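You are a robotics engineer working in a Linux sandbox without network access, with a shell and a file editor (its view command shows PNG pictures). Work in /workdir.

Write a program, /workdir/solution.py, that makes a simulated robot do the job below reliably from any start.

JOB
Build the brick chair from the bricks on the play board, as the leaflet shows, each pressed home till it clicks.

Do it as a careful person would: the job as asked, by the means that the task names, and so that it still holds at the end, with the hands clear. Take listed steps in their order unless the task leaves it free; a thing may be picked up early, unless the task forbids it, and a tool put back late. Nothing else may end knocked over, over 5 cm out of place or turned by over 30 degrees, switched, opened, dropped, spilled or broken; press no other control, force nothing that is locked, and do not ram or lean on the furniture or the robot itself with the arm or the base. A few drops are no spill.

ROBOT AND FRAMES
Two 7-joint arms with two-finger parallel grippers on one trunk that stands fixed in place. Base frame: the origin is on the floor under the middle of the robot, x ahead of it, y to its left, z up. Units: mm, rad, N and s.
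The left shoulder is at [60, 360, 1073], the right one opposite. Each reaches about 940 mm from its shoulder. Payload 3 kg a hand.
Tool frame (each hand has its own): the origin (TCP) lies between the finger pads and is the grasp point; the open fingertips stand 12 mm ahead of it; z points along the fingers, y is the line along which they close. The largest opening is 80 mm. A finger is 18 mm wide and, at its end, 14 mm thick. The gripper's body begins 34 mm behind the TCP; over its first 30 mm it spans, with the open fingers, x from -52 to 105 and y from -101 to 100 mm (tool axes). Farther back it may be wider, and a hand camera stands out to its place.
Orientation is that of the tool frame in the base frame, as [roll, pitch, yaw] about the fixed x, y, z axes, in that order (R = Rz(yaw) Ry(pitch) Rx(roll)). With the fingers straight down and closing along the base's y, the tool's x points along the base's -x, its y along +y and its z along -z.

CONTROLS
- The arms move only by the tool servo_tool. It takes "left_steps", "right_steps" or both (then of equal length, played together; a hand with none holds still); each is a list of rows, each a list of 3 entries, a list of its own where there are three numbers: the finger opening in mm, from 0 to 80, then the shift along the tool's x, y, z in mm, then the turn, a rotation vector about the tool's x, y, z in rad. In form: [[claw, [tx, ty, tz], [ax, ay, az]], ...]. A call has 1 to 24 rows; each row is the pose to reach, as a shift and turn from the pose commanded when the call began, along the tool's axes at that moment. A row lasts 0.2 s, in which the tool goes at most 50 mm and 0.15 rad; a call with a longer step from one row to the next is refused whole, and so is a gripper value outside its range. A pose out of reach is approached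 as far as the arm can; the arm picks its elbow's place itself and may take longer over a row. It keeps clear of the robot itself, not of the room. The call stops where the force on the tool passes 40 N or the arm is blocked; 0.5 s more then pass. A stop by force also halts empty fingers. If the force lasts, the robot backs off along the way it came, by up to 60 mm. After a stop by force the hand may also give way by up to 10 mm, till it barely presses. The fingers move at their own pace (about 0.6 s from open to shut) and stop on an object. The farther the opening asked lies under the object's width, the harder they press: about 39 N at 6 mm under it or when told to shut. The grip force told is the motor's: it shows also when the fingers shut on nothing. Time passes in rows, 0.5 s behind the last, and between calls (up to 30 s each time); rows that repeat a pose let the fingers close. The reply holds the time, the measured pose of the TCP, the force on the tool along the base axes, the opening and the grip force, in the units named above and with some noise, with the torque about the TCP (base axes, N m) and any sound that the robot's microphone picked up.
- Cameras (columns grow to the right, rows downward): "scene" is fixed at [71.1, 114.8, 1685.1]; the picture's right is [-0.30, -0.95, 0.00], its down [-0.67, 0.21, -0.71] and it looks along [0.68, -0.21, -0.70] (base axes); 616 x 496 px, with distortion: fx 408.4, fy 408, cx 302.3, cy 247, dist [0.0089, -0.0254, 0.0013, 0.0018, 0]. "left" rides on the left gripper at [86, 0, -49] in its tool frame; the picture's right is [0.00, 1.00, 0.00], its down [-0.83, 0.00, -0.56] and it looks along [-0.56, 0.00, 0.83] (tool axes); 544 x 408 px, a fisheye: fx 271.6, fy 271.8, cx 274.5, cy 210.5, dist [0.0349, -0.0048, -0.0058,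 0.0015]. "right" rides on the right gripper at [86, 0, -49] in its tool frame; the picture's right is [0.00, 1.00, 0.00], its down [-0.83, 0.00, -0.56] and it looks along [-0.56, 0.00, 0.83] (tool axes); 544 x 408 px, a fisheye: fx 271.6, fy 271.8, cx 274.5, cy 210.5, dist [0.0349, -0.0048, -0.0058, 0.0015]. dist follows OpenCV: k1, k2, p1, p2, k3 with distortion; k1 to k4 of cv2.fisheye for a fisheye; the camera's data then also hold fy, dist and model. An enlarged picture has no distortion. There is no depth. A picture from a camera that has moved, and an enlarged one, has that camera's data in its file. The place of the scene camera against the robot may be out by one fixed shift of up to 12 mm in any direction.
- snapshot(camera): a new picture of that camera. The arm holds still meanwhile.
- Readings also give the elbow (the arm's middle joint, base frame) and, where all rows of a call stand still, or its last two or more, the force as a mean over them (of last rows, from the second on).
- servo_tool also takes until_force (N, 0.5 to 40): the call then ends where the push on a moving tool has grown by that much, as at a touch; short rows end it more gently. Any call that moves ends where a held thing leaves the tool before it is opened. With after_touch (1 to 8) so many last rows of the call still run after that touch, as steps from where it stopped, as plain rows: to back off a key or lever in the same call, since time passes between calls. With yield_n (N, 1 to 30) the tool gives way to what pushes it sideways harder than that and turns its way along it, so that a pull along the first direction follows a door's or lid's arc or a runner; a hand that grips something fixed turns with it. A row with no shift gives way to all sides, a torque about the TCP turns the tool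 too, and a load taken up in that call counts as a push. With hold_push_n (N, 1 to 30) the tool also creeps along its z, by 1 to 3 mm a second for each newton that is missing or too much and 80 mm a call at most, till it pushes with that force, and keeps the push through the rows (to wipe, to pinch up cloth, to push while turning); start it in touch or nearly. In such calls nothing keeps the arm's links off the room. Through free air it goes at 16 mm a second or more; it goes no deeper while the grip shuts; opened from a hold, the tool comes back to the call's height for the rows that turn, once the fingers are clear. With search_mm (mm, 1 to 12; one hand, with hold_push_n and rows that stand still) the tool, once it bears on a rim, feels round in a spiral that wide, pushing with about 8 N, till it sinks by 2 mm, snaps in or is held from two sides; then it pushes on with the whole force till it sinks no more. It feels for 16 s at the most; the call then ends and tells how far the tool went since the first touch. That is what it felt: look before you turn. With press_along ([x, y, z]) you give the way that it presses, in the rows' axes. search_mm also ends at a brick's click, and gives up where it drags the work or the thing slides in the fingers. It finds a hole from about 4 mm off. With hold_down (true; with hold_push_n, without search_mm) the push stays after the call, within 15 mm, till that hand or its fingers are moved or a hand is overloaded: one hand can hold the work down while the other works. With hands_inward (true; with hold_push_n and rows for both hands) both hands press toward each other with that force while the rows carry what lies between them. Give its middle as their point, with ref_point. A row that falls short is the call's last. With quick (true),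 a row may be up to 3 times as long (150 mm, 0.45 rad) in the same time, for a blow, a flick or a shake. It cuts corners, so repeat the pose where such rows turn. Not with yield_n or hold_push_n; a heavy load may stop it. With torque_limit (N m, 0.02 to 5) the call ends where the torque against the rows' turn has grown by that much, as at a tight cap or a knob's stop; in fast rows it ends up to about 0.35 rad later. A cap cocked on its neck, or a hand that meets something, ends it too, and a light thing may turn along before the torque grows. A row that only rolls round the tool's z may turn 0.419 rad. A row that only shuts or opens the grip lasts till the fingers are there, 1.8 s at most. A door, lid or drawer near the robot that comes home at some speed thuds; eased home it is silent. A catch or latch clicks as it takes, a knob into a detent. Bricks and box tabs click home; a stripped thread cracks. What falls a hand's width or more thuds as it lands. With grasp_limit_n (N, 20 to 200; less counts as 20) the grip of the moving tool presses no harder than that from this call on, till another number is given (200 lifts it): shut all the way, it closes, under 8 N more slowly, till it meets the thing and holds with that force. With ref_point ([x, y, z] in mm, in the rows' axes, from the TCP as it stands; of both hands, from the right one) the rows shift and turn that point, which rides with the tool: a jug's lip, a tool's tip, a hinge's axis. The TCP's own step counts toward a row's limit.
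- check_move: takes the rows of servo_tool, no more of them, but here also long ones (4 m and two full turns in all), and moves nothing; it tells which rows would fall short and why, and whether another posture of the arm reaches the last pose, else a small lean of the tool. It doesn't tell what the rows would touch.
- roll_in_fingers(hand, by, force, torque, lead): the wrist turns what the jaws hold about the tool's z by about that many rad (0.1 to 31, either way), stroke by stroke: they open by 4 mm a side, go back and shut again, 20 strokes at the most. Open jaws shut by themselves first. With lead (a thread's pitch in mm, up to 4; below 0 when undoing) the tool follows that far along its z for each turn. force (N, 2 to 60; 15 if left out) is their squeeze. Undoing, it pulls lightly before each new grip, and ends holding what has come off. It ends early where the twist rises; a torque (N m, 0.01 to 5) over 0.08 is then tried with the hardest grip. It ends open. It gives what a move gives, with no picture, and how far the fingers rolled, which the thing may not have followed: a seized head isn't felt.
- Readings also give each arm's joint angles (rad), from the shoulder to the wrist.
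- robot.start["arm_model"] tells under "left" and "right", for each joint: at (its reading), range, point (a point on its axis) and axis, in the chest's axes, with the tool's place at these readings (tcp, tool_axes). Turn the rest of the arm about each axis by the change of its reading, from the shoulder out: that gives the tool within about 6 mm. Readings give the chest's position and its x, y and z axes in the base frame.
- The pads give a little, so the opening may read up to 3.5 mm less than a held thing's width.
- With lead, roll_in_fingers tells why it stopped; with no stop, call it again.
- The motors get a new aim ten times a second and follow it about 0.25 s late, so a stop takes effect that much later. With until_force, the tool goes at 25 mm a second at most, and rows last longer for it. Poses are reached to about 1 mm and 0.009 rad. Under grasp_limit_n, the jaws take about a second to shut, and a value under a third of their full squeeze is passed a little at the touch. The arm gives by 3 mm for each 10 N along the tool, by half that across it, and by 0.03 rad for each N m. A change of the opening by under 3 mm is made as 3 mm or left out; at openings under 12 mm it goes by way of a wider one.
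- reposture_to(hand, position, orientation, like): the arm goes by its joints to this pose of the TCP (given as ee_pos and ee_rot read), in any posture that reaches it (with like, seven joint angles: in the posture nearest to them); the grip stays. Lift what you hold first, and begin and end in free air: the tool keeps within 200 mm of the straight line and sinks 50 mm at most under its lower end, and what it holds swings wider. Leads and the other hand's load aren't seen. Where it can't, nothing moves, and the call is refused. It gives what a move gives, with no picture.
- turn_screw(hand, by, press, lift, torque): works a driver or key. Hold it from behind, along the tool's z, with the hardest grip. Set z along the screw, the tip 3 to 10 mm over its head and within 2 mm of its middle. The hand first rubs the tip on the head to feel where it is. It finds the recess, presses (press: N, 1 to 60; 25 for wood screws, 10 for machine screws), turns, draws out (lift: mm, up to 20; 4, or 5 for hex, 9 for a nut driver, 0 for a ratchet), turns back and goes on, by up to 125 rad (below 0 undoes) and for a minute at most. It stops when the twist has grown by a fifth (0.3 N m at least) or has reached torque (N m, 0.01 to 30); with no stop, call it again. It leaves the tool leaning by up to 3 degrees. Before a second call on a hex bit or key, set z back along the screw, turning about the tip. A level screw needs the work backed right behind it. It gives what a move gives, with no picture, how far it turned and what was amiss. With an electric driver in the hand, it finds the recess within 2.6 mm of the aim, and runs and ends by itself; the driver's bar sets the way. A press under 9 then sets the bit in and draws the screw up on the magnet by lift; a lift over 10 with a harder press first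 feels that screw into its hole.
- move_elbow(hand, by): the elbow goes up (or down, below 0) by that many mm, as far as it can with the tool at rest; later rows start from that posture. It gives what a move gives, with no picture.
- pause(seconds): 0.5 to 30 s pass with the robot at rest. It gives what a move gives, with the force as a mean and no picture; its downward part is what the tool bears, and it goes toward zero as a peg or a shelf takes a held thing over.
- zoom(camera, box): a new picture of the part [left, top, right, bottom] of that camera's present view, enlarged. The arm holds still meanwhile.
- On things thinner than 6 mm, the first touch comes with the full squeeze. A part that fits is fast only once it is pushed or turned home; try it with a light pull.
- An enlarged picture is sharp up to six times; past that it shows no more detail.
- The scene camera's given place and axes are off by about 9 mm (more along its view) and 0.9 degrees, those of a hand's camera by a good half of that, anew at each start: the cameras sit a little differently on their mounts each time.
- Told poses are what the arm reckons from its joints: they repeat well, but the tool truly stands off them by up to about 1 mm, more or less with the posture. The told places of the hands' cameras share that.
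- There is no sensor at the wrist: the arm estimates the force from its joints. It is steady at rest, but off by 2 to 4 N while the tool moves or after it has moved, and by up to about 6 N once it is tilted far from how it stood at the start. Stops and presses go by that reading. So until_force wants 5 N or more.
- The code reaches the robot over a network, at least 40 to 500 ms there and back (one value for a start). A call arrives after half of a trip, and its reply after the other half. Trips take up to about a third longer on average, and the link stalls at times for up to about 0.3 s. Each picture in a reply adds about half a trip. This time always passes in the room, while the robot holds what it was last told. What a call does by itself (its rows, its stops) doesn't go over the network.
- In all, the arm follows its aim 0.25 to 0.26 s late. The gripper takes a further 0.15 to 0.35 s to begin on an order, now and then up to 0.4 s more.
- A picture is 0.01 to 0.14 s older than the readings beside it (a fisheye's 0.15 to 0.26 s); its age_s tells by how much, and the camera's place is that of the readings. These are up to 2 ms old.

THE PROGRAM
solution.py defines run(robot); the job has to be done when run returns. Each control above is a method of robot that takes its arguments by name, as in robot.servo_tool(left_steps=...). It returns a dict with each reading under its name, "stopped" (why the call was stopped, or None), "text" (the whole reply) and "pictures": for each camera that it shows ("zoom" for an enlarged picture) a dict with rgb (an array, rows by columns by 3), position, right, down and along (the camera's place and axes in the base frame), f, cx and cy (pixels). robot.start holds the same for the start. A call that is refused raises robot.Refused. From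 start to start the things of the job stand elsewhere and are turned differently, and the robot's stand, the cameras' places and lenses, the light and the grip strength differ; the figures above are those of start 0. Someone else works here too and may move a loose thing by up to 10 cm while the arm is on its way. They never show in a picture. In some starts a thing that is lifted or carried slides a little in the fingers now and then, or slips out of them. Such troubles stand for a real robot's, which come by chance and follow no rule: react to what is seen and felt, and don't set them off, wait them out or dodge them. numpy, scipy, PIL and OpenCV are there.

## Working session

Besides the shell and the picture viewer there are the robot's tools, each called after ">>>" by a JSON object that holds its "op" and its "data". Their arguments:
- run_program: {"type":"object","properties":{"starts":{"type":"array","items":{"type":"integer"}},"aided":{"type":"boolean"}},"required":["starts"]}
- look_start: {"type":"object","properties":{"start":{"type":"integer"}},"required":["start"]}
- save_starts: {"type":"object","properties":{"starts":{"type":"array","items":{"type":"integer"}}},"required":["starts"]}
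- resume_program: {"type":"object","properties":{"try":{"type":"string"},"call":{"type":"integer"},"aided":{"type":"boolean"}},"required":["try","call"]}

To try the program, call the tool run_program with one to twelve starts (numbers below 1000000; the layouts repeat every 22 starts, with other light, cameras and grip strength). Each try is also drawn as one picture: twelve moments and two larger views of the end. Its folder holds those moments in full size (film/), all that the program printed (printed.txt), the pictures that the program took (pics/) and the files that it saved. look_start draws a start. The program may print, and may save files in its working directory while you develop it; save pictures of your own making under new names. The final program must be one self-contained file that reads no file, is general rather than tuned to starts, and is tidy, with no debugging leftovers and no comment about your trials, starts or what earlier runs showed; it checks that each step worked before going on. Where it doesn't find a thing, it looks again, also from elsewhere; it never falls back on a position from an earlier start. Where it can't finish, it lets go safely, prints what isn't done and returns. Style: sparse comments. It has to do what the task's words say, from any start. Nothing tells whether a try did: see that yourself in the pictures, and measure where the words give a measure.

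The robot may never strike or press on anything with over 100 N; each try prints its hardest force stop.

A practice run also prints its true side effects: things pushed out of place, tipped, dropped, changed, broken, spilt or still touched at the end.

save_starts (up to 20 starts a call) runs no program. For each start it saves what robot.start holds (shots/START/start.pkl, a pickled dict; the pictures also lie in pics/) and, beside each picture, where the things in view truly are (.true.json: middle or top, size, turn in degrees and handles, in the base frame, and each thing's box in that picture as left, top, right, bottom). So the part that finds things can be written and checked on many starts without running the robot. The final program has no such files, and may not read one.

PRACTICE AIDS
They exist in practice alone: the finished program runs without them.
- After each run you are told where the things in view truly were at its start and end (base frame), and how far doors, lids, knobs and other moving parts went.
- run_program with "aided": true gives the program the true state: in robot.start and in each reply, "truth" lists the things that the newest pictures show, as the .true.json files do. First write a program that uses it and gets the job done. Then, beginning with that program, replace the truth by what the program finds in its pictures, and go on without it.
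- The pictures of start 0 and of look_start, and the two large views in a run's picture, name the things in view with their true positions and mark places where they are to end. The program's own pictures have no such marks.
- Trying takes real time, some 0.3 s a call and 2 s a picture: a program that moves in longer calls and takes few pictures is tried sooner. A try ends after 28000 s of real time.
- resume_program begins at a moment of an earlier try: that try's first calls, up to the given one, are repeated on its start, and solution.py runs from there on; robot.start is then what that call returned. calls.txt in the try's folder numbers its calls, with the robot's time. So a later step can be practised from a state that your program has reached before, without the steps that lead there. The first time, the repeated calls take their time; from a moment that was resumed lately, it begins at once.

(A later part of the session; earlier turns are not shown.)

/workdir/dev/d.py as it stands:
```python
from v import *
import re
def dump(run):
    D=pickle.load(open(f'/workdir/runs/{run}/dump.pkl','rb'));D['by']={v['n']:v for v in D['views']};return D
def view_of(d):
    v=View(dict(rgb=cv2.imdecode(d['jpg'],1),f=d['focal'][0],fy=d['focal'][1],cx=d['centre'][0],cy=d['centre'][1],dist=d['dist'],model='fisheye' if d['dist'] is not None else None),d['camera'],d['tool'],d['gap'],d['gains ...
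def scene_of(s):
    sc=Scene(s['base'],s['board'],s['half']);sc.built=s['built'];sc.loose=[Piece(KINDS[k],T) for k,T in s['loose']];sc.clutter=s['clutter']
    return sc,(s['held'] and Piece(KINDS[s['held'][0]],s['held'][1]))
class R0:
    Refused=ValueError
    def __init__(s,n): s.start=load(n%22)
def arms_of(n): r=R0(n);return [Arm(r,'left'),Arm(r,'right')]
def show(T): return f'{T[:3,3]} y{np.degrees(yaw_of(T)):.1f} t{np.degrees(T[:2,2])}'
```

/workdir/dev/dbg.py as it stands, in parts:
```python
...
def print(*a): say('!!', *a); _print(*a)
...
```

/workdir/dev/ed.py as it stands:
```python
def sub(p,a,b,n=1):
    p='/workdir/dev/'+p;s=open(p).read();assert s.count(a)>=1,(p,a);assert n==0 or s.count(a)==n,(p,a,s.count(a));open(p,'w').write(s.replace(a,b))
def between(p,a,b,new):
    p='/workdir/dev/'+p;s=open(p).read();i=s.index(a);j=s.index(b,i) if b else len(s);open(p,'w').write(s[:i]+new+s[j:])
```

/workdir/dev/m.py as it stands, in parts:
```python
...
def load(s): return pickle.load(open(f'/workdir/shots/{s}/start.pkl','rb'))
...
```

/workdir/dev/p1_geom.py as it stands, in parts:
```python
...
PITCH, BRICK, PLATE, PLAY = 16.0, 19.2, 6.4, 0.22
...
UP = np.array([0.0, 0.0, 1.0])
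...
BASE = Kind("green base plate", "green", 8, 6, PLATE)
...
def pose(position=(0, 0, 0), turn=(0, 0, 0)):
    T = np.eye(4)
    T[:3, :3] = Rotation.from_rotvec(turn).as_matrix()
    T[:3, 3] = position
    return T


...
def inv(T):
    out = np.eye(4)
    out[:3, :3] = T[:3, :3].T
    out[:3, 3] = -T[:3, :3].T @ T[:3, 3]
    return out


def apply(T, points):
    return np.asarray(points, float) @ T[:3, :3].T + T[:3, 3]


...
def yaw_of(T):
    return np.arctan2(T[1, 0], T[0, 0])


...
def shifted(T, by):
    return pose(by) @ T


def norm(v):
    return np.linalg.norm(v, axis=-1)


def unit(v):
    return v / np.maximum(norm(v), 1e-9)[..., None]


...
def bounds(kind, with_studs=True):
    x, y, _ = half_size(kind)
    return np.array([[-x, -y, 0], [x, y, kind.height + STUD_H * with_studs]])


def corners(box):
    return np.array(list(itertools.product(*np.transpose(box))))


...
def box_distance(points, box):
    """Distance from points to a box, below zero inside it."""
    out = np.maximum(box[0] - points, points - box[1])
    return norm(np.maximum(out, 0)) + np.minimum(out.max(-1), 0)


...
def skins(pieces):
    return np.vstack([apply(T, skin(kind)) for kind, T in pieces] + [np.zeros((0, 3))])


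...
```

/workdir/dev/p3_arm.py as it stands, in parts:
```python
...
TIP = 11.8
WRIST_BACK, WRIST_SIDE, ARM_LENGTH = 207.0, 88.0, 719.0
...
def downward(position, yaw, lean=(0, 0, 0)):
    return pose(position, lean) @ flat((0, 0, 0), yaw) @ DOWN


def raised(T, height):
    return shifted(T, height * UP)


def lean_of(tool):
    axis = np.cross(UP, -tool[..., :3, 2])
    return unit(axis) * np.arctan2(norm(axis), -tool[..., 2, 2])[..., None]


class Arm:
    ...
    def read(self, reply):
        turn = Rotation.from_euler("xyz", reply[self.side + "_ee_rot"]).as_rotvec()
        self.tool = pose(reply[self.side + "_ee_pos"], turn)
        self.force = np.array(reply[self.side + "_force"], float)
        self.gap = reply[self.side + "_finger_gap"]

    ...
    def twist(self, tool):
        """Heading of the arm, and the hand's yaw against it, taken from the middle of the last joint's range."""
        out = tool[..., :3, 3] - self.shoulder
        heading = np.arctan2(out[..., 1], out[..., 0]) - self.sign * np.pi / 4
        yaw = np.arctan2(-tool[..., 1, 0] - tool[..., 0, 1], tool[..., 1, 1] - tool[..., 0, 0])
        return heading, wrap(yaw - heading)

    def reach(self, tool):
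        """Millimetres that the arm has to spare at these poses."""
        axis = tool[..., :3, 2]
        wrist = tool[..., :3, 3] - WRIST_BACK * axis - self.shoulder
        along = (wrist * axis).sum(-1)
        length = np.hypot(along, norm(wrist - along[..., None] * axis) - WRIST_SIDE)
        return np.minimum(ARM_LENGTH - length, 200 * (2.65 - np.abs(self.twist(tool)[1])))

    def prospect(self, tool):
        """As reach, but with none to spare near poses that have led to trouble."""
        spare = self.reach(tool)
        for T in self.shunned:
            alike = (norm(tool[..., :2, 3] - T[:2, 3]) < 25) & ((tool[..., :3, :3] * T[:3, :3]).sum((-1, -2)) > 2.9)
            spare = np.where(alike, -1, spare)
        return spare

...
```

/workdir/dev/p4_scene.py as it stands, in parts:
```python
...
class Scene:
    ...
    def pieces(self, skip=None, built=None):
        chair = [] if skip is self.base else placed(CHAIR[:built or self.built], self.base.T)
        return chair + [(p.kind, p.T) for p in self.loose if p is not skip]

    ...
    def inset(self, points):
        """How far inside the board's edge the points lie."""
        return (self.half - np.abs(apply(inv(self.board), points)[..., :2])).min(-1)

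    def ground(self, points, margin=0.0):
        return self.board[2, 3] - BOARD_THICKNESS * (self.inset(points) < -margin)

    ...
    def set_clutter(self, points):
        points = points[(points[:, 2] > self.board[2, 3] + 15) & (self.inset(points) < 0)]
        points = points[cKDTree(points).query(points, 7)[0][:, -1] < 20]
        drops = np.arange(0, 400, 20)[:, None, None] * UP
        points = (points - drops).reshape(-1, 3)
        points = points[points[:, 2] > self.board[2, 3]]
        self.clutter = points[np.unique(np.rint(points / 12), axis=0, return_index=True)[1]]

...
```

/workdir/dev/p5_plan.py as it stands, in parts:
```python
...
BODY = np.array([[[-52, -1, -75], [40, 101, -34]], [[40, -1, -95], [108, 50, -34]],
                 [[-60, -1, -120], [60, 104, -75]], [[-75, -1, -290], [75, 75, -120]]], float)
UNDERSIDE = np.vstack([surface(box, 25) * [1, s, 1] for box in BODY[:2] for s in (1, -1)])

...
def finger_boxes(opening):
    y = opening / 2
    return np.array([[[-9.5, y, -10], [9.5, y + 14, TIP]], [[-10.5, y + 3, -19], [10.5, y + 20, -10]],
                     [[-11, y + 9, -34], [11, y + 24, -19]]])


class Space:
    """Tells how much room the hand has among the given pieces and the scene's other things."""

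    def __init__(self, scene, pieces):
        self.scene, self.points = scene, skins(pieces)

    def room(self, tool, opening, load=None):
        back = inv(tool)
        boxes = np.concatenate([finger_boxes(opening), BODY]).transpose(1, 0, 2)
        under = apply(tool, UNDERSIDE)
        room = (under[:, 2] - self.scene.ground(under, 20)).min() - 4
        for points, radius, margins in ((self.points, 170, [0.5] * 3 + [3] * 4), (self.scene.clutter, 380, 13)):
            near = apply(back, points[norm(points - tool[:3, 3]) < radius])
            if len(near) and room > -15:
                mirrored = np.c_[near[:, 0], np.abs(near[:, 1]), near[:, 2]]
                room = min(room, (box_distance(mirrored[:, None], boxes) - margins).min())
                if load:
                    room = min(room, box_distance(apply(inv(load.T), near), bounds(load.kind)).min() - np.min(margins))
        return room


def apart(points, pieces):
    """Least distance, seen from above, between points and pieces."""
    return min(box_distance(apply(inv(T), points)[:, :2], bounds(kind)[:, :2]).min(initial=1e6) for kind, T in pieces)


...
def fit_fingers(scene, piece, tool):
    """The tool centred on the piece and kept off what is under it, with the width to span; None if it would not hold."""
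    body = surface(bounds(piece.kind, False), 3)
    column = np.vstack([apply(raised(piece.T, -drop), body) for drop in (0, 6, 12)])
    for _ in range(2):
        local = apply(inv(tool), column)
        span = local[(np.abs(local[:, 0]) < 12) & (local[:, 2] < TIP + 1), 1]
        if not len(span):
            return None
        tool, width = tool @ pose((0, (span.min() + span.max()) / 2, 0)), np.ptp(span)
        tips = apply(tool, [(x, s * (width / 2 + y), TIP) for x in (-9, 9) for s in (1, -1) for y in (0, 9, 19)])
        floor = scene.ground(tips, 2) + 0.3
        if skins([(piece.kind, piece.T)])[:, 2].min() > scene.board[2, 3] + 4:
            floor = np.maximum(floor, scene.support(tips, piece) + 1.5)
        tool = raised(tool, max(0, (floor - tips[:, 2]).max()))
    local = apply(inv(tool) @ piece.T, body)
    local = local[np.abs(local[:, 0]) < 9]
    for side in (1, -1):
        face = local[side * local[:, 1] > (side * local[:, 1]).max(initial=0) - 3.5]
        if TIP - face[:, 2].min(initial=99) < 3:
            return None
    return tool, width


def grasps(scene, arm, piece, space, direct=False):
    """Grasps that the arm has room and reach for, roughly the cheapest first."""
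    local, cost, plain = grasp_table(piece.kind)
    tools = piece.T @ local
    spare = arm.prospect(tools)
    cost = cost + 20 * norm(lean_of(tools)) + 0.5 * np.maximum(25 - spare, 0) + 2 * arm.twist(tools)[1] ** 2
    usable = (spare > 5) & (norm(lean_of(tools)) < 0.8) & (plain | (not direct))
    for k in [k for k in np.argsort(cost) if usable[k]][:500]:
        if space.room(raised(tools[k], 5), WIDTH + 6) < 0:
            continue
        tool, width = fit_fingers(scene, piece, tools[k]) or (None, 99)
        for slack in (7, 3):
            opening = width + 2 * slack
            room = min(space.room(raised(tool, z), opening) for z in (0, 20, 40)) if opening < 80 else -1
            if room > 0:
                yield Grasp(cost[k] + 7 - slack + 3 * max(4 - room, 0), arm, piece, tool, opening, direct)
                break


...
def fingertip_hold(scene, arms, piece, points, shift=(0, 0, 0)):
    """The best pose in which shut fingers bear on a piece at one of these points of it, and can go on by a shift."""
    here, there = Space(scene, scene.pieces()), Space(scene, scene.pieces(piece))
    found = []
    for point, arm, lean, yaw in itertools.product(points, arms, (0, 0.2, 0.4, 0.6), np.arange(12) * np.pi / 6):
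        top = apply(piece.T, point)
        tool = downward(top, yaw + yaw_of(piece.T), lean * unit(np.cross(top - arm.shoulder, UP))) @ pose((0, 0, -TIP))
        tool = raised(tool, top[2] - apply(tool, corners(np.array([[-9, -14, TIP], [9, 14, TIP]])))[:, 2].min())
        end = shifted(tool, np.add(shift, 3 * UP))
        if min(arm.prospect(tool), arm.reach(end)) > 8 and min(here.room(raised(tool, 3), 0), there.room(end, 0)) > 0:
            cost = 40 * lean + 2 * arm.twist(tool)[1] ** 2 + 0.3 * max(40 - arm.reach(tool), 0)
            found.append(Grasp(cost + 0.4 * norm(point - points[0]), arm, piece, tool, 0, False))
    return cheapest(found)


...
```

```bash
cd /workdir/runs; sed -n '776,842p' 014_start18/log.txt | grep -v " check " | cut -c1-230; sed -n '426,453p' 014_start18/log.txt | cut -c1-230
```

```text
> clear_away [built 13, cpu 68] yellow 2x2 brick [878.82   8.9  786.9 ] y80.2 t[-0.37 -0.17]
> slide [built 13, cpu 68] yellow 2x2 brick [878.82   8.9  786.9 ] y80.2 t[-0.37 -0.17]  
    #838 l servo t1054.8 [873.   13.7 874.9] F[-1.3 -1.3  0.7] g49.8 rows 24 err [ 0.45  2.24 -4.37] 11 tw -1.07 j7 -1.84    
   fit #840 locate yellow 2x2 brick+0 w10 s=0.82 [879.69   7.57 788.95] y80.5 t[-0.42  0.12] d[ 0.87 -1.33  2.04]
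    #842 l servo t1057.7 [873.7  10.7 861.5] F[-0.6 -0.5  0. ] g0.0 rows 2 err [0.3  0.45 0.2 ] 4    
    #843 l servo t1059.1 [873.5  10.6 839.7] F[-1.2 -0.9 -0.3] g0.0 rows 4 err [0.1  0.35 0.4 ] 5    
    #844 l servo t1061.4 [873.7  10.4 830. ] F[-2.  -1.   1.4] g0.0 rows 10 err [0.3  0.15 6.7 ] 5 tw -1.07 j7 -1.84 {'until_force': 6}  stopped in row 8 (left hand): the force on the tool changed by as much as was asked; the comm
    #845 l servo t1064.4 [869.6 110.3 811.4] F[-0.5 -3.   4.1] g0.0 rows 12 err [ -0.05  -0.02 -18.6 ] 11 tw -1.18 j7 -1.98 {'hold_push_n': 8, 'press_along': [-0.159318206614246, -0.5390346810531992, 0.8270787880625983]}   
    #846 l servo t1065.5 [869.2 110.7 822.9] F[-1.  -1.6 -1.3] g0.0 rows 3 err [-0.4  0.4 -3.5] 11    
    #847 l servo t1067.3 [867.9 111.6 869.6] F[-1.8 -1.7 -1. ] g59.9 rows 5 err [-1.3  0.9 -3.3] 10    
   fit #849 locate yellow 2x2 brick+0 w10 s=0.17 [885.66 101.73 794.33] y83.5 t[-4.19  0.83] d[ 9.77 -5.89  5.38]
   fit #849 locate yellow 2x2 brick+0 w24 s=0.22 [888.49  92.89 802.48] y85.3 t[-0.98  2.46] d[ 12.6  -14.73  13.53]
> search [built 13, cpu 75]
    #850 l servo t1070.2 [866.3 112.1 925.2] F[-0.5 -0.1 -0.9] g59.9 rows 5 err [-1.7   0.6  -3.41] 13    
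    #852 l servo t1075.2 [ 789.6  134.5 1002.7] F[-0.1 -1.7 -2.3] g80.0 rows 21 err [-0.31  0.29  0.28] 8 tw 0.57 j7 -0.29    
   fit #855 locate green base plate+12 w10 s=0.66 [680.31  78.47 790.06] y54.2 t[ 0.31 -0.15] d[ 0.01 -2.04  0.82]
   fit #856 identify yellow 2x8 brick+0 w56 s=0.40 [837.8   57.82 788.2 ] y168.2 t[ 0.43 -0.18] d[-43.63  11.24  -1.82]
   fit #856 identify yellow 2x2 brick+0 w16 s=0.87 [885.25  47.75 787.49] y78.4 t[-0.27 -0.07] d[ 3.81  1.17 -2.52]
> clear_away [built 13, cpu 77] yellow 2x2 brick [885.25  47.75 787.49] y78.4 t[-0.27 -0.07]
> pick [built 13, cpu 77] G(yellow 2x2 brick [885.25  47.75 787.49] y78.4 t[-0.27 -0.07] left cost 45 open 46 direct False lean [ -6.89 -33.94] spare 14)  
    #858 l servo t1084.0 [868.5  60.3 876.7] F[-1.8 -1.5 -0.6] g50.0 rows 24 err [ 0.22 -0.49 -0.57] 4 tw -1.80 j7 -2.40    
    #859 l servo t1085.5 [881.7  48.7 855.8] F[-2.  -1.1  1.7] g50.0 rows 5 err [ 0.3   0.21 -0.6 ] 2    
   fit #861 locate yellow 2x2 brick+0 w10 s=0.83 [883.28  49.58 788.26] y78.3 t[-0.29 -0.02] d[-1.97  1.83  0.77]
    #863 l servo t1088.5 [879.2  50.4 837.5] F[-0.9  0.3 -0.3] g46.0 rows 2 err [-0.22  0.05  0.34] 4    
    #864 l servo t1090.6 [884.2  48.4 826.6] F[-1.8 -1.   0.8] g46.0 rows 8 err [ 4.78 -1.95 19.44] 25 tw -2.19 j7 -2.69 {'until_force': 9}  stopped in row 8 (left hand): the arm was blocked (forearm on something outside); the com
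    #865 l servo t1091.4 [884.3  48.3 826.6] F[-1.5 -1.2  0.7] g46.0 rows 1 err [ 0.1 -0.1  0. ] 2    
    #866 l servo t1093.0 [883.9  48.5 875. ] F[-0.6 -1.9 -0.6] g46.0 rows 5 err [-0.4  0.2 -1.6] 2    
!! Trying again: the fingers did not get round the yellow 2x2 brick
> search [built 13, cpu 77]
    #867 l servo t1094.6 [883.7  48.6 927.5] F[-2.5 -1.3  1.7] g46.0 rows 5 err [-0.2   0.1  -1.52] 0    
!! Trying again: the left hand finds no free way
> search [built 13, cpu 77]
    #881 l servo t1097.4 [884.1  48.6 929. ] F[-1.1 -0.8 -0.8] g80.0 rows 2 err [ 0.4   0.   -0.02] 0    
    #883 l servo t1102.9 [756.7  97.1 982.3] F[-0.3 -1.3 -0.4] g80.0 rows 24 err [ 0.51 -0.26 -0.3 ] 8 tw 0.22 j7 -0.61    
    #884 l servo t1105.0 [724.7 109.1 996.4] F[-0.5 -0.7 -1.4] g80.0 rows 7 err [ 0.49 -0.45  0.4 ] 5 tw 0.82 j7 -0.04    
   fit #887 locate green base plate+12 w10 s=0.73 [684.57  76.16 789.9 ] y54.0 t[ 0.4  -0.09] d[ 4.25 -2.31 -0.16]
> clear_away [built 13, cpu 78] yellow 2x2 brick [883.28  49.58 788.26] y78.3 t[-0.29 -0.02]
> pick [built 13, cpu 78] G(yellow 2x2 brick [883.28  49.58 788.26] y78.3 t[-0.29 -0.02] left cost 108 open 55 direct False lean [ -4.2  -35.34] spare 17)  
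    #889 l servo t1112.8 [861.6  57.2 873.9] F[-1.3 -1.1 -0.6] g54.9 rows 24 err [-0.47  0.34 -0.28] 6 tw -1.56 j7 -2.06    
    #890 l servo t1114.2 [879.3  50.4 858.8] F[-2.2 -0.3  0.1] g54.9 rows 4 err [ 0.04  0.07 -0.09] 2    
   fit #892 locate yellow 2x2 brick+0 w10 s=0.83 [883.05  49.01 788.59] y78.4 t[-0.35 -0.09] d[-0.23 -0.57  0.33]
    #894 l servo t1116.7 [878.6  49.5 837.7] F[-1.2 -0.3 -0.1] g54.9 rows 2 err [-0.41 -0.17 -1.16] 4    
    #895 l servo t1118.7 [883.6  47.4 829.2] F[-1.1 -1.6 -0.1] g54.9 rows 8 err [ 4.59 -2.27 20.34] 19 tw -1.85 j7 -2.28 {'until_force': 9}  stopped in row 8 (left hand): the arm was blocked (forearm on something outside); the com
    #896 l servo t1119.5 [883.4  47.8 828.8] F[-1.3 -0.9  0.1] g54.9 rows 1 err [-0.2  0.4 -0.4] 2    
    #897 l servo t1121.1 [883.1  48.  877.8] F[-0.3 -2.3 -0.9] g54.9 rows 5 err [-0.3  0.2 -1. ] 2    
!! Trying again: the fingers did not get round the yellow 2x2 brick
> search [built 13, cpu 78]
    #898 l servo t1122.7 [883.2  48.1 927.8] F[-0.4 -1.3 -0.2] g54.9 rows 5 err [ 0.1   0.1  -1.17] 0    
    #900 l servo t1128.3 [751.4  98.3 989.4] F[-1.3 -1.6 -0.9] g80.0 rows 24 err [-0.07 -0.28  0.77] 7 tw 0.62 j7 -0.21    
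    #901 l servo t1130.0 [ 723.3  108.3 1001.4] F[-0.5 -1.  -0.6] g80.0 rows 6 err [-0.72 -0.79  0.1 ] 5 tw 1.13 j7 0.27    
   fit #904 locate green base plate+12 w10 s=0.72 [688.63  74.24 789.78] y54.1 t[ 0.5  -0.01] d[ 4.07 -1.92 -0.12]
> clear_away [built 13, cpu 80] yellow 2x2 brick [883.05  49.01 788.59] y78.4 t[-0.35 -0.09]
> slide [built 13, cpu 80] yellow 2x2 brick [883.05  49.01 788.59] y78.4 t[-0.35 -0.09]  
!! Trying again: the yellow 2x2 brick cannot be moved
    #465 l servo t611.3 [776.2 189.  995.2] F[ 1.8 -1.1 -1. ] g79.8 rows 8 err [ 0.47 -0.51  0.26] 2 tw 0.43 j7 -0.30    
   fit #468 locate green base plate+5 w10 s=0.71 [674.1  78.8 789.8] y52.4 t[ 0.1  -0.08] d[-0.12 -0.02 -0.24]
   fit #469 identify yellow 2x8 brick+0 w17 s=0.78 [894.13 139.89 788.84] y63.9 t[-0.3  -0.23] d[ 1.72  2.78 -1.17]
   fit #469 identify yellow 2x2 brick+0 w60 s=0.69 [915.93 182.98 788.36] y63.9 t[-0.43 -0.45] d[23.52 45.87 -1.65]
> clear_away [built 6, cpu 41] yellow 2x8 brick [894.13 139.89 788.84] y63.9 t[-0.3  -0.23]
> pick [built 6, cpu 41] G(yellow 2x8 brick [894.13 139.89 788.84] y63.9 t[-0.3  -0.23] left cost 105 open 56 direct False lean [ -4.35 -17.86] spare 7)  
    #471 l servo t618.7 [880.2 119.7 861.2] F[ 0.3 -0.4  0.1] g55.9 rows 18 err [ 0.15  0.77 -0.7 ] 5 tw -1.23 j7 -1.86    
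   fit #473 locate yellow 2x8 brick+0 w10 s=0.73 [893.06 140.14 789.61] y63.9 t[-0.46 -0.17] d[-1.07  0.26  0.76]
    #475 l servo t622.5 [868.6  96.7 842.4] F[-1.  -0.2  1.1] g55.9 rows 7 err [-0.   -0.1   0.38] 3 tw -0.65 j7 -1.38    
    #476 l servo t624.6 [868.4  96.1 813.7] F[-1.6  0.   2.4] g55.7 rows 8 err [-0.2  -0.7   1.68] 3 tw -0.65 j7 -1.39 {'until_force': 9}   
    #477 l servo t626.0 [868.8  96.4 813.1] F[0.8 0.4 1.3] g32.1 rows 1 err [ 0.2  -0.4   1.08] 6    
    #478 l servo t627.3 [869.1  96.7 853.2] F[ 0.2 -1.1 -0.1] g0.0 rows 4 err [0.3 0.3 0.1] 3   stopped in row 4 (left hand): the held thing left the tool; the commanded pose is now the measured one 
!! Trying again: the yellow 2x8 brick is no longer between the fingers
> search [built 6, cpu 41]
    #480 l servo t629.8 [868.7  96.7 883.8] F[ 0.8 -1.3 -0.2] g0.0 rows 4 err [-0.4   0.2  -0.17] 0    
    #482 l servo t633.4 [ 783.4  123.8 1000.4] F[-0.1 -0.8 -2.8] g80.0 rows 14 err [-0.12 -0.57  0.25] 4 tw 0.55 j7 -0.18    
   fit #485 locate green base plate+5 w10 s=0.76 [674.69  78.78 790.14] y52.4 t[ 0.09 -0.07] d[ 0.59 -0.03  0.34]
   fit #486 identify yellow 2x8 brick+0 w17 s=0.81 [881.79 144.57 789.1 ] y80.9 t[-0.37 -0.48] d[ 2.92  2.41 -0.91]
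   fit #486 identify yellow 2x2 brick+0 w61 s=0.69 [882.71 144.14 787.64] y80.6 t[-0.24  0.21] d[ 3.84  1.98 -2.37]
> clear_away [built 6, cpu 43] yellow 2x8 brick [881.79 144.57 789.1 ] y80.9 t[-0.37 -0.48]
> pick [built 6, cpu 43] G(yellow 2x8 brick [881.79 144.57 789.1 ] y80.9 t[-0.37 -0.48] left cost 46 open 48 direct False lean [ -2.07 -16.21] spare 9)  
    #488 l servo t639.7 [879.6 145.  858.8] F[-1.3 -1.1  1.1] g50.0 rows 13 err [ 0.52  0.16 -1.11] 8 tw -0.69 j7 -1.34    
   fit #490 locate yellow 2x8 brick+0 w10 s=0.81 [880.64 144.15 789.7 ] y80.7 t[ 0.12 -0.3 ] d[-1.15 -0.42  0.59]
    #492 l servo t642.3 [877.8 144.  840. ] F[-1.3  0.7 -0.9] g50.0 rows 2 err [-0.59 -0.43  0.34] 5    
    #493 l servo t644.4 [877.8 144.5 811.6] F[-1.   0.6  4.3] g50.0 rows 8 err [-0.59  0.07  1.94] 4 tw -0.69 j7 -1.34 {'until_force': 9}   
    #494 l servo t646.1 [878.  144.6 810.8] F[-0.3 -1.2  2. ] g32.5 rows 1 err [-0.39  0.17  1.14] 6    
    #495 l servo t647.5 [878.1 144.4 851.5] F[-1.6 -0.6 -1. ] g0.0 rows 4 err [ 0.1 -0.2  0.7] 4   stopped in row 4 (left hand): the held thing left the tool; the commanded pose is now the measured one 
!! Trying again: the yellow 2x8 brick is no longer between the fingers
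```

```bash
cd /workdir/dev; export OMP_NUM_THREADS=1; cat > t18.py <<'E'
from d import *
D=dump('014_start13');sc,held=scene_of(D['state']);arms=arms_of(13)
c=sc.clutter;d=box_distance(apply(inv(sc.base.T),c)[:,:2],bounds(BASE)[:,:2]);print(c[d<30], sc.inset(c[d<30]))
D=dump('014_start18');sc,held=scene_of(D['state']);arms=arms_of(18);a=arms[0]
for n,p in ((861,(884.2,48.4,826.6)),(892,(883.6,47.4,829.2)),(840,(873.7,10.4,830))):
    d=D['by'][n];sc,_=scene_of(d['state']);T=d['tool'].copy();T[:3,3]=p
    ax=T[:3,2];w=T[:3,3]-WRIST_BACK*ax;o=w-a.shoulder;w5=w-WRIST_SIDE*unit(o-(o@ax)*ax)
    P=skins(sc.pieces());u=unit(a.shoulder-w5);t=np.clip((P-w5)@u,0,400);dd=norm(P-w5-t[:,None]*u);k=dd.argmin()
    print(np.degrees(lean_of(T)),w,w5,dd[k],t[k],P[k],P[k]-w5-t[k]*u,a.reach(T))
print(json.dumps(load(18)['arm_model']['left'])[:1500])
E
python3 t18.py
```

```text
[[ 563.79 -139.79  804.91]
 [ 571.72 -141.19  804.91]] [-19.07 -14.57]
[ -7.03 -33.96   0.  ] [768.87  72.29 996.82] [704.12 106.65 948.13] 95.15966512680744 0.0 [675.15  42.6  883.99] [-28.96 -64.05 -64.14] 15.566827769416932
[ -4.36 -35.28   0.  ] [764.15  62.17 997.61] [701.48 101.21 949.74] 92.30290618911343 0.0 [679.42  40.42 883.89] [-22.06 -60.8  -65.86] 16.28010324075194
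[-13.37 -31.43   0.  ] [ 766.76   55.91 1001.3 ] [699.93  84.83 951.89] 82.8617527721566 0.0 [675.15  45.29 883.42] [-24.78 -39.54 -68.47] 11.858468282089689
{"at": [-0.03403, -0.12915, 0.02566, 2.2609, 0.00401, 1.00967, -0.01065], "range": [[-2.86234, 2.86234], [-1.72788, 1.72788], [-2.86234, 2.86234], [0.10472, 3.03687], [-2.86234, 2.86234], [-0.57596, 3.12414], [-3.64774, 2.07694]], "point": [[60.0, 360.0, 0.0], [60.0, 360.0, 0.0], [19.3, 358.6, 313.4], [101.1, 359.3, 324.0], [470.2, 362.8, 189.5], [470.2, 362.8, 189.5], [558.2, 363.8, 82.5]], "axis": [[0.0, 0.0, -1.0], [-0.034, 0.9994, 0.0], [0.1287, 0.0044, -0.9917], [-0.0085, 1.0, 0.0033], [-0.8467, -0.0089, 0.5321], [-0.0106, 0.9999, -0.0001], [-0.0001, 0.0001, 1.0]], "slides": [false, false, false, false, false, false, false], "tcp": [558.2, 363.8, -17.5], "tool_axes": [[-1.0, -0.0001, -0.0001], [-0.0001, 1.0, -0.0001], [0.0001, -0.0001, -1.0]]}
```

```bash
cd /workdir/runs; sed -n '572,604p' 014_start16/log.txt | sed 's/rows [0-9]* err \[[^]]*\] [0-9]*//' | cut -c1-250; sed -n '497,505p' 014_start19/log.txt | cut -c1-250;  sed -n '62,70p' 014_start1/log.txt | cut -c1-200
```

```text
    #619 r servo t818.8 [607.8 -36.5 885.5] F[ 0.7  0.3 -1.9] g30.7  REL [-0.43 -0.14  6.69] rot [-4. -1.  4.]    
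    #620 r servo t819.9 [607.7 -37.4 885.2] F[ 0.  -0.1 -1. ] g30.7  REL [0.28 0.41 6.39] rot [-4. -1.  4.]    
    #621 r servo t821.1 [607.7 -37.4 882.9] F[ 0.  -0.8  4.8] g30.7  REL [0.28 0.41 4.09] rot [-4. -1.  4.]    
    #622 r servo t822.2 [608.  -37.5 885. ] F[ 1.   0.9 -0.2] g30.7  REL [0.15 0.7  6.19] rot [-4. -1.  4.]    
    #623 r servo t823.4 [607.8 -36.5 885.8] F[ 1.6 -0.4 -1.4] g30.7  REL [-0.42 -0.14  6.99] rot [-4. -0. -5.]    
    #624 r servo t824.5 [607.7 -36.5 885.6] F[ 1.1 -0.4 -1.1] g30.7  REL [-0.39 -0.21  6.79] rot [-4. -2. -5.]    
    #625 r servo t825.7 [607.8 -36.6 882.7] F[-1.8 -1.1  6.2] g30.7  REL [-0.35 -0.07  3.89] rot [-4. -0. -5.]    
    #626 r servo t826.9 [607.8 -36.4 884.4] F[0.1 1.6 1.1] g30.7  REL [-0.5  -0.21  5.59] rot [-4. -0. -5.]    
    #627 r servo t828.0 [607.9 -37.6 885.5] F[0.5 0.7 1.4] g30.7  REL [0.29 0.66 6.69] rot [-6. -1.  4.]    
    #628 r servo t829.2 [608.1 -37.6 882.8] F[0.9 0.2 5.1] g30.7  REL [0.15 0.84 3.99] rot [-4. -1.  4.]    
    #629 r servo t830.4 [608.  -37.4 885.6] F[-0.5 -0.6  0. ] g30.7  REL [0.07 0.63 6.79] rot [-4. -1.  4.]    
    #630 r servo t831.6 [608.1 -36.3 885.2] F[ 0.1 -1.5 -1.3] g30.7  REL [-0.78 -0.07  6.39] rot [-4. -1.  4.]    
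    #631 r servo t832.8 [607.  -36.5 885.2] F[ 1.1 -1.3 -1.2] g30.7  REL [ 0.13 -0.72  6.39] rot [-4. -1.  4.]    
    #632 r servo t834.0 [607.1 -37.1 883.3] F[-0.2 -0.1  5.9] g30.7  REL [ 0.49 -0.22  4.49] rot [-4. -1.  4.]    
    #633 r servo t835.1 [607.4 -37.1 885.8] F[-0.1  0.4  1.5] g30.7  REL [ 0.28 -0.01  6.99] rot [-4. -1.  4.]    
    #634 r servo t836.3 [607.1 -36.3 885.4] F[-0.3 -1.   0.2] g30.7  REL [-0.08 -0.78  6.59] rot [-4. -0. -5.]    
    #635 r servo t837.6 [607.1 -36.7 885.4] F[-0.6  0.   1.1] g30.7  REL [ 0.17 -0.5   6.59] rot [-4. -3.  2.]    
    #636 r servo t838.7 [607.1 -36.6 884.9] F[ 0.5 -2.3  9.1] g30.7  REL [ 0.1  -0.54  6.09] rot [-2. -3.  2.]    
    #637 r servo t839.9 [607.2 -37.4 884.6] F[ 0.3 -1.3  1.7] g30.7  REL [0.6  0.06 5.79] rot [-4. -3.  2.]    
    #638 r servo t857.2 [609.1 -36.  882.8] F[-1.1  3.1  8.8] g30.7  REL [-1.75  0.56  3.99] rot [ 3. -4.  2.] {'hold_push_n': 26, 'search_mm': 3}    the right tool went since the first touch: [1.8, 1.0, -2.1]
PRESS 13 4.0 25
    #639 r servo t859.6 [608.8 -38.6 889.6] F[ 0.3 -0.6  1.5] g30.7  tw -0.54 j7 -0.51    
    #641 r servo t861.1 [607.9 -37.  895.3] F[ 2.  -0.2  1.2] g30.7     
   fit #643 measure_held yellow 2x2 brick+0 w4 s=0.80 [606.97 -37.44 872.89] y45.8 t[-1.13 -0.89] d[-0.51 -0.53 -3.63]
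   fit #645 locate green base plate+12 w10 s=0.35 [665.34 -24.88 799.67] y45.7 t[-2.29 -1.  ] d[ 2.11  0.55 10.01]
   fit #645 locate green base plate+12 w24 s=0.35 [665.34 -24.89 799.69] y45.7 t[-2.3  -0.99] d[ 2.1   0.54 10.02]
!! Trying again: the chair is not where it was seen
> search [built 13, cpu 61]
    #646 r servo t868.6 [607.5 -36.9 928.8] F[ 1.4 -0.7 -0.7] g30.7     
    #648 r servo t870.6 [ 619.7  -50.2 1001.9] F[ 2.4  0.6 -0.6] g30.7     
   fit #651 locate green base plate+12 w10 s=0.09 [669.91 -50.6  790.54] y44.8 t[ 2.52 -0.14] d[  6.67 -25.17   0.87]
   fit #651 locate green base plate+12 w24 s=0.08 [667.35 -48.48 790.9 ] y44.3 t[2.12 0.21] d[  4.12 -23.06   1.24]
> find_chair [built 13, cpu 64] 
> pick [built 11, cpu 53] G(orange 2x6 plate [528.31 -28.66 790.11] y134.6 t[-0.19 -0.64] right cost 7 open 46 direct True lean [ 0.64 -0.19] spare 231) 
    #543 r servo t704.4 [528.4 -28.  852.7] F[ 2.7 -0.7  2.3] g49.9 rows 12 err [0.15 0.82 0.49] 9 tw 0.94 j7 -1.77    
   fit #545 locate orange 2x6 plate+0 w10 s=0.88 [528.18 -24.33 789.37] y134.4 t[-0.31 -0.07] d[-0.13  4.33 -0.74]
    #547 r servo t707.3 [527.9 -24.1 830.8] F[ 0.7 -0.6  1.1] g45.8 rows 2 err [-0.2   0.26 -0.67] 9    
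    #548 r servo t709.6 [528.2 -23.9 801.2] F[0.7 0.6 3.9] g45.8 rows 8 err [ 0.1   0.46 -0.27] 9 tw 0.93 j7 -1.75 {'until_force': 9}   
    #549 r servo t710.7 [527.8 -24.  801.9] F[0.1 0.2 2. ] g36.1 rows 1 err [-0.3   0.36  0.43] 6   stopped in row 1 (right hand): the force on the tool passed its limit at 40 N (the readings are from after the stop); the commanded pose is now the me
    #550 r servo t712.0 [527.8 -24.  801.9] F[0.  0.2 2.1] g46.1 rows 1 err [0. 0. 0.] 2    
    #551 r servo t713.6 [528.2 -23.8 851.2] F[0.2 0.3 2. ] g46.1 rows 5 err [ 0.4  0.2 -0.7] 0    
!! Trying again: the fingers did not get round the orange 2x6 plate
    #81 l servo t84.2 [646.7 -10.4 807.4] F[-1.3 -0.8  2.3] g30.8 rows 1 err [-0.78 -0.04  0.07] 2    
    #82 l servo t85.5 [646.6 -10.4 847.5] F[-1.3 -0.9  1.8] g30.8 rows 4 err [-0.1  0.   0.1] 0    
   fit #84 measure_held brown 2x2 brick+0 w4 s=0.72 [647.96 -10.69 829.25] y-59.7 t[ 0.16 -0.12] d[ 0.31 -0.15  0.01]
> mount [built 1, cpu 16]
    #86 l servo t89.0 [540.2  91.7 842.2] F[ 0.  -1.9  1.9] g30.8 rows 8 err [-0.95 -0.1  -0.18] 7 tw -0.31 j7 -0.81    
   fit #88 measure_held brown 2x2 brick+0 w4 s=0.75 [541.94  90.8  824.35] y-91.7 t[0.2  0.38] d[-0.07  0.11  0.05]
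   fit #90 locate green base plate+0 w10 s=0.51 [492.39  58.86 789.56] y178.2 t[ 0.18 -0.16] d[-0.04 -1.77  0.11]
   fit #90 locate green base plate+0 w24 s=0.51 [492.39  58.86 789.56] y178.2 t[ 0.18 -0.16] d[-0.04 -1.77  0.11]
!! Trying again: the chair is not where it was seen
```

```bash
cd /workdir/dev; grep -n "room(" p*.py | cut -c1-170; python3 - <<'E'
from ed import *
# forearm
sub('p3_arm.py','''    def prospect(self, tool):''','''    def forearm(self, tool):
        """A frame at the forearm's end, with x towards the shoulder and y along the wrist's hinge."""
        axis = tool[:3, 2]
        wrist = tool[:3, 3] - WRIST_BACK * axis
        hinge = unit(np.cross(axis, wrist - self.shoulder))
        frame = pose(wrist - WRIST_SIDE * np.cross(hinge, axis))
        back = unit(self.shoulder - frame[:3, 3])
        frame[:3, :3] = np.c_[back, hinge, np.cross(back, hinge)]
        return frame

    def prospect(self, tool):''')
between('p5_plan.py','class Space:','def apart','''class Space:
    """Tells how much room an arm has among the given pieces and the scene's other things."""

    def __init__(self, scene, pieces):
        self.scene, self.points = scene, skins(pieces)

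    def room(self, arm, tool, opening, load=None):
        back, forearm = inv(tool), arm.forearm(tool)
        boxes = np.concatenate([finger_boxes(opening), BODY]).transpose(1, 0, 2)
        under = apply(tool, UNDERSIDE)
        room = (under[:, 2] - self.scene.ground(under, 20)).min() - 4
        for points, radius, margins in ((self.points, 170, [0.5] * 3 + [3] * 4), (self.scene.clutter, 380, 13)):
            high = apply(inv(forearm), points[points[:, 2] > forearm[2, 3] - 120])
            room = min(room, box_distance(high, FOREARM).min(initial=1e6) - FOREARM_RADIUS)
            near = apply(back, points[norm(points - tool[:3, 3]) < radius])
            if len(near) and room > -15:
                mirrored = np.c_[near[:, 0], np.abs(near[:, 1]), near[:, 2]]
                room = min(room, (box_distance(mirrored[:, None], boxes) - margins).min())
                if load:
                    room = min(room, box_distance(apply(inv(load.T), near), bounds(load.kind)).min() - np.min(margins))
        return room


''')
sub('p5_plan.py','''UNDERSIDE =''','''FOREARM, FOREARM_RADIUS = np.array([[0, -60, 0], [300, 60, 0]], float), 78.0
UNDERSIDE =''')
import re
for f in ('p5_plan.py','p6_build.py'):
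    s=open(f).read();s=re.sub(r'(space|here|there)\.room\(',r'\1.room(arm, ',s);open(f,'w').write(s)
sub('p5_plan.py','''        if TIP - face[:, 2].min(initial=99) < 3:''','''        if TIP - face[:, 2].min(initial=99) < (6.5 if piece.kind.height > PLATE else 3):''')
sub('p5_plan.py','''    cost = cost + 20 * norm(lean_of(tools)) + 0.5 * np.maximum(25 - spare, 0) + 2 * arm.twist(tools)[1] ** 2
''','''    twist = arm.twist(tools)[1]
    cost = cost + 20 * norm(lean_of(tools)) + 0.5 * np.maximum(25 - spare, 0)
    cost = cost + 2 * twist ** 2 + 1.5 * np.abs(twist - arm.twist(arm.tool)[1])
''')
sub('p5_plan.py','''        tool = downward(top, yaw + yaw_of(piece.T), lean * unit(np.cross(top - arm.shoulder, UP))) @ pose((0, 0, -TIP))
        tool = raised(tool, top[2] - apply(tool, corners(np.array([[-9, -14, TIP], [9, 14, TIP]])))[:, 2].min())
''','''        tool = downward(top, yaw + yaw_of(piece.T), lean * unit(np.cross(top - arm.shoulder, UP)))
        tips = apply(tool, corners(np.array([[-8, -12, TIP], [8, 12, TIP]])))
        tool = shifted(tool, top - np.average(tips, 0, np.exp(tips[:, 2].min() - tips[:, 2])))
''')
sub('p4_scene.py','''        points = points[(points[:, 2] > self.board[2, 3] + 15) & (self.inset(points) < 0)]
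''','''        off_base = box_distance(apply(inv(self.base.T), points), bounds(BASE)) > 40
        points = points[(points[:, 2] > self.board[2, 3] + 15) & (self.inset(points) < 0) & off_base]
''')
E
grep -n "room(" p*.py | cut -c1-170 | awk 'length>125'
```

```text
p5_plan.py:31:    def room(self, tool, opening, load=None):
p5_plan.py:105:        if space.room(raised(tools[k], 5), WIDTH + 6) < 0:
p5_plan.py:110:            room = min(space.room(raised(tool, z), opening) for z in (0, 20, 40)) if opening < 80 else -1
p5_plan.py:128:        room = space.room(tool, WIDTH + 3) if spare > 10 else -1
p5_plan.py:172:            if space.room(tools[k], WIDTH + 10) > 0 and (
p5_plan.py:195:        if min(arm.prospect(tool), arm.reach(end)) > 8 and min(here.room(raised(tool, 3), 0), there.room(end, 0)) > 0:
p5_plan.py:232:    need = min(10, space.room(arm.aim, opening, load) - 1, space.room(goal, opening, load) - 1)
p5_plan.py:246:                and all(space.room(T, opening, load) >= need for T in poses) and arm.can_do(poses)):
p6_build.py:97:            if arm.prospect(tool) > 25 and space.room(tool, 80, self.held) > 20:
p5_plan.py:201:        if min(arm.prospect(tool), arm.reach(end)) > 8 and min(here.room(arm, raised(tool, 3), 0), there.room(arm, end, 0)) > 0:
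```

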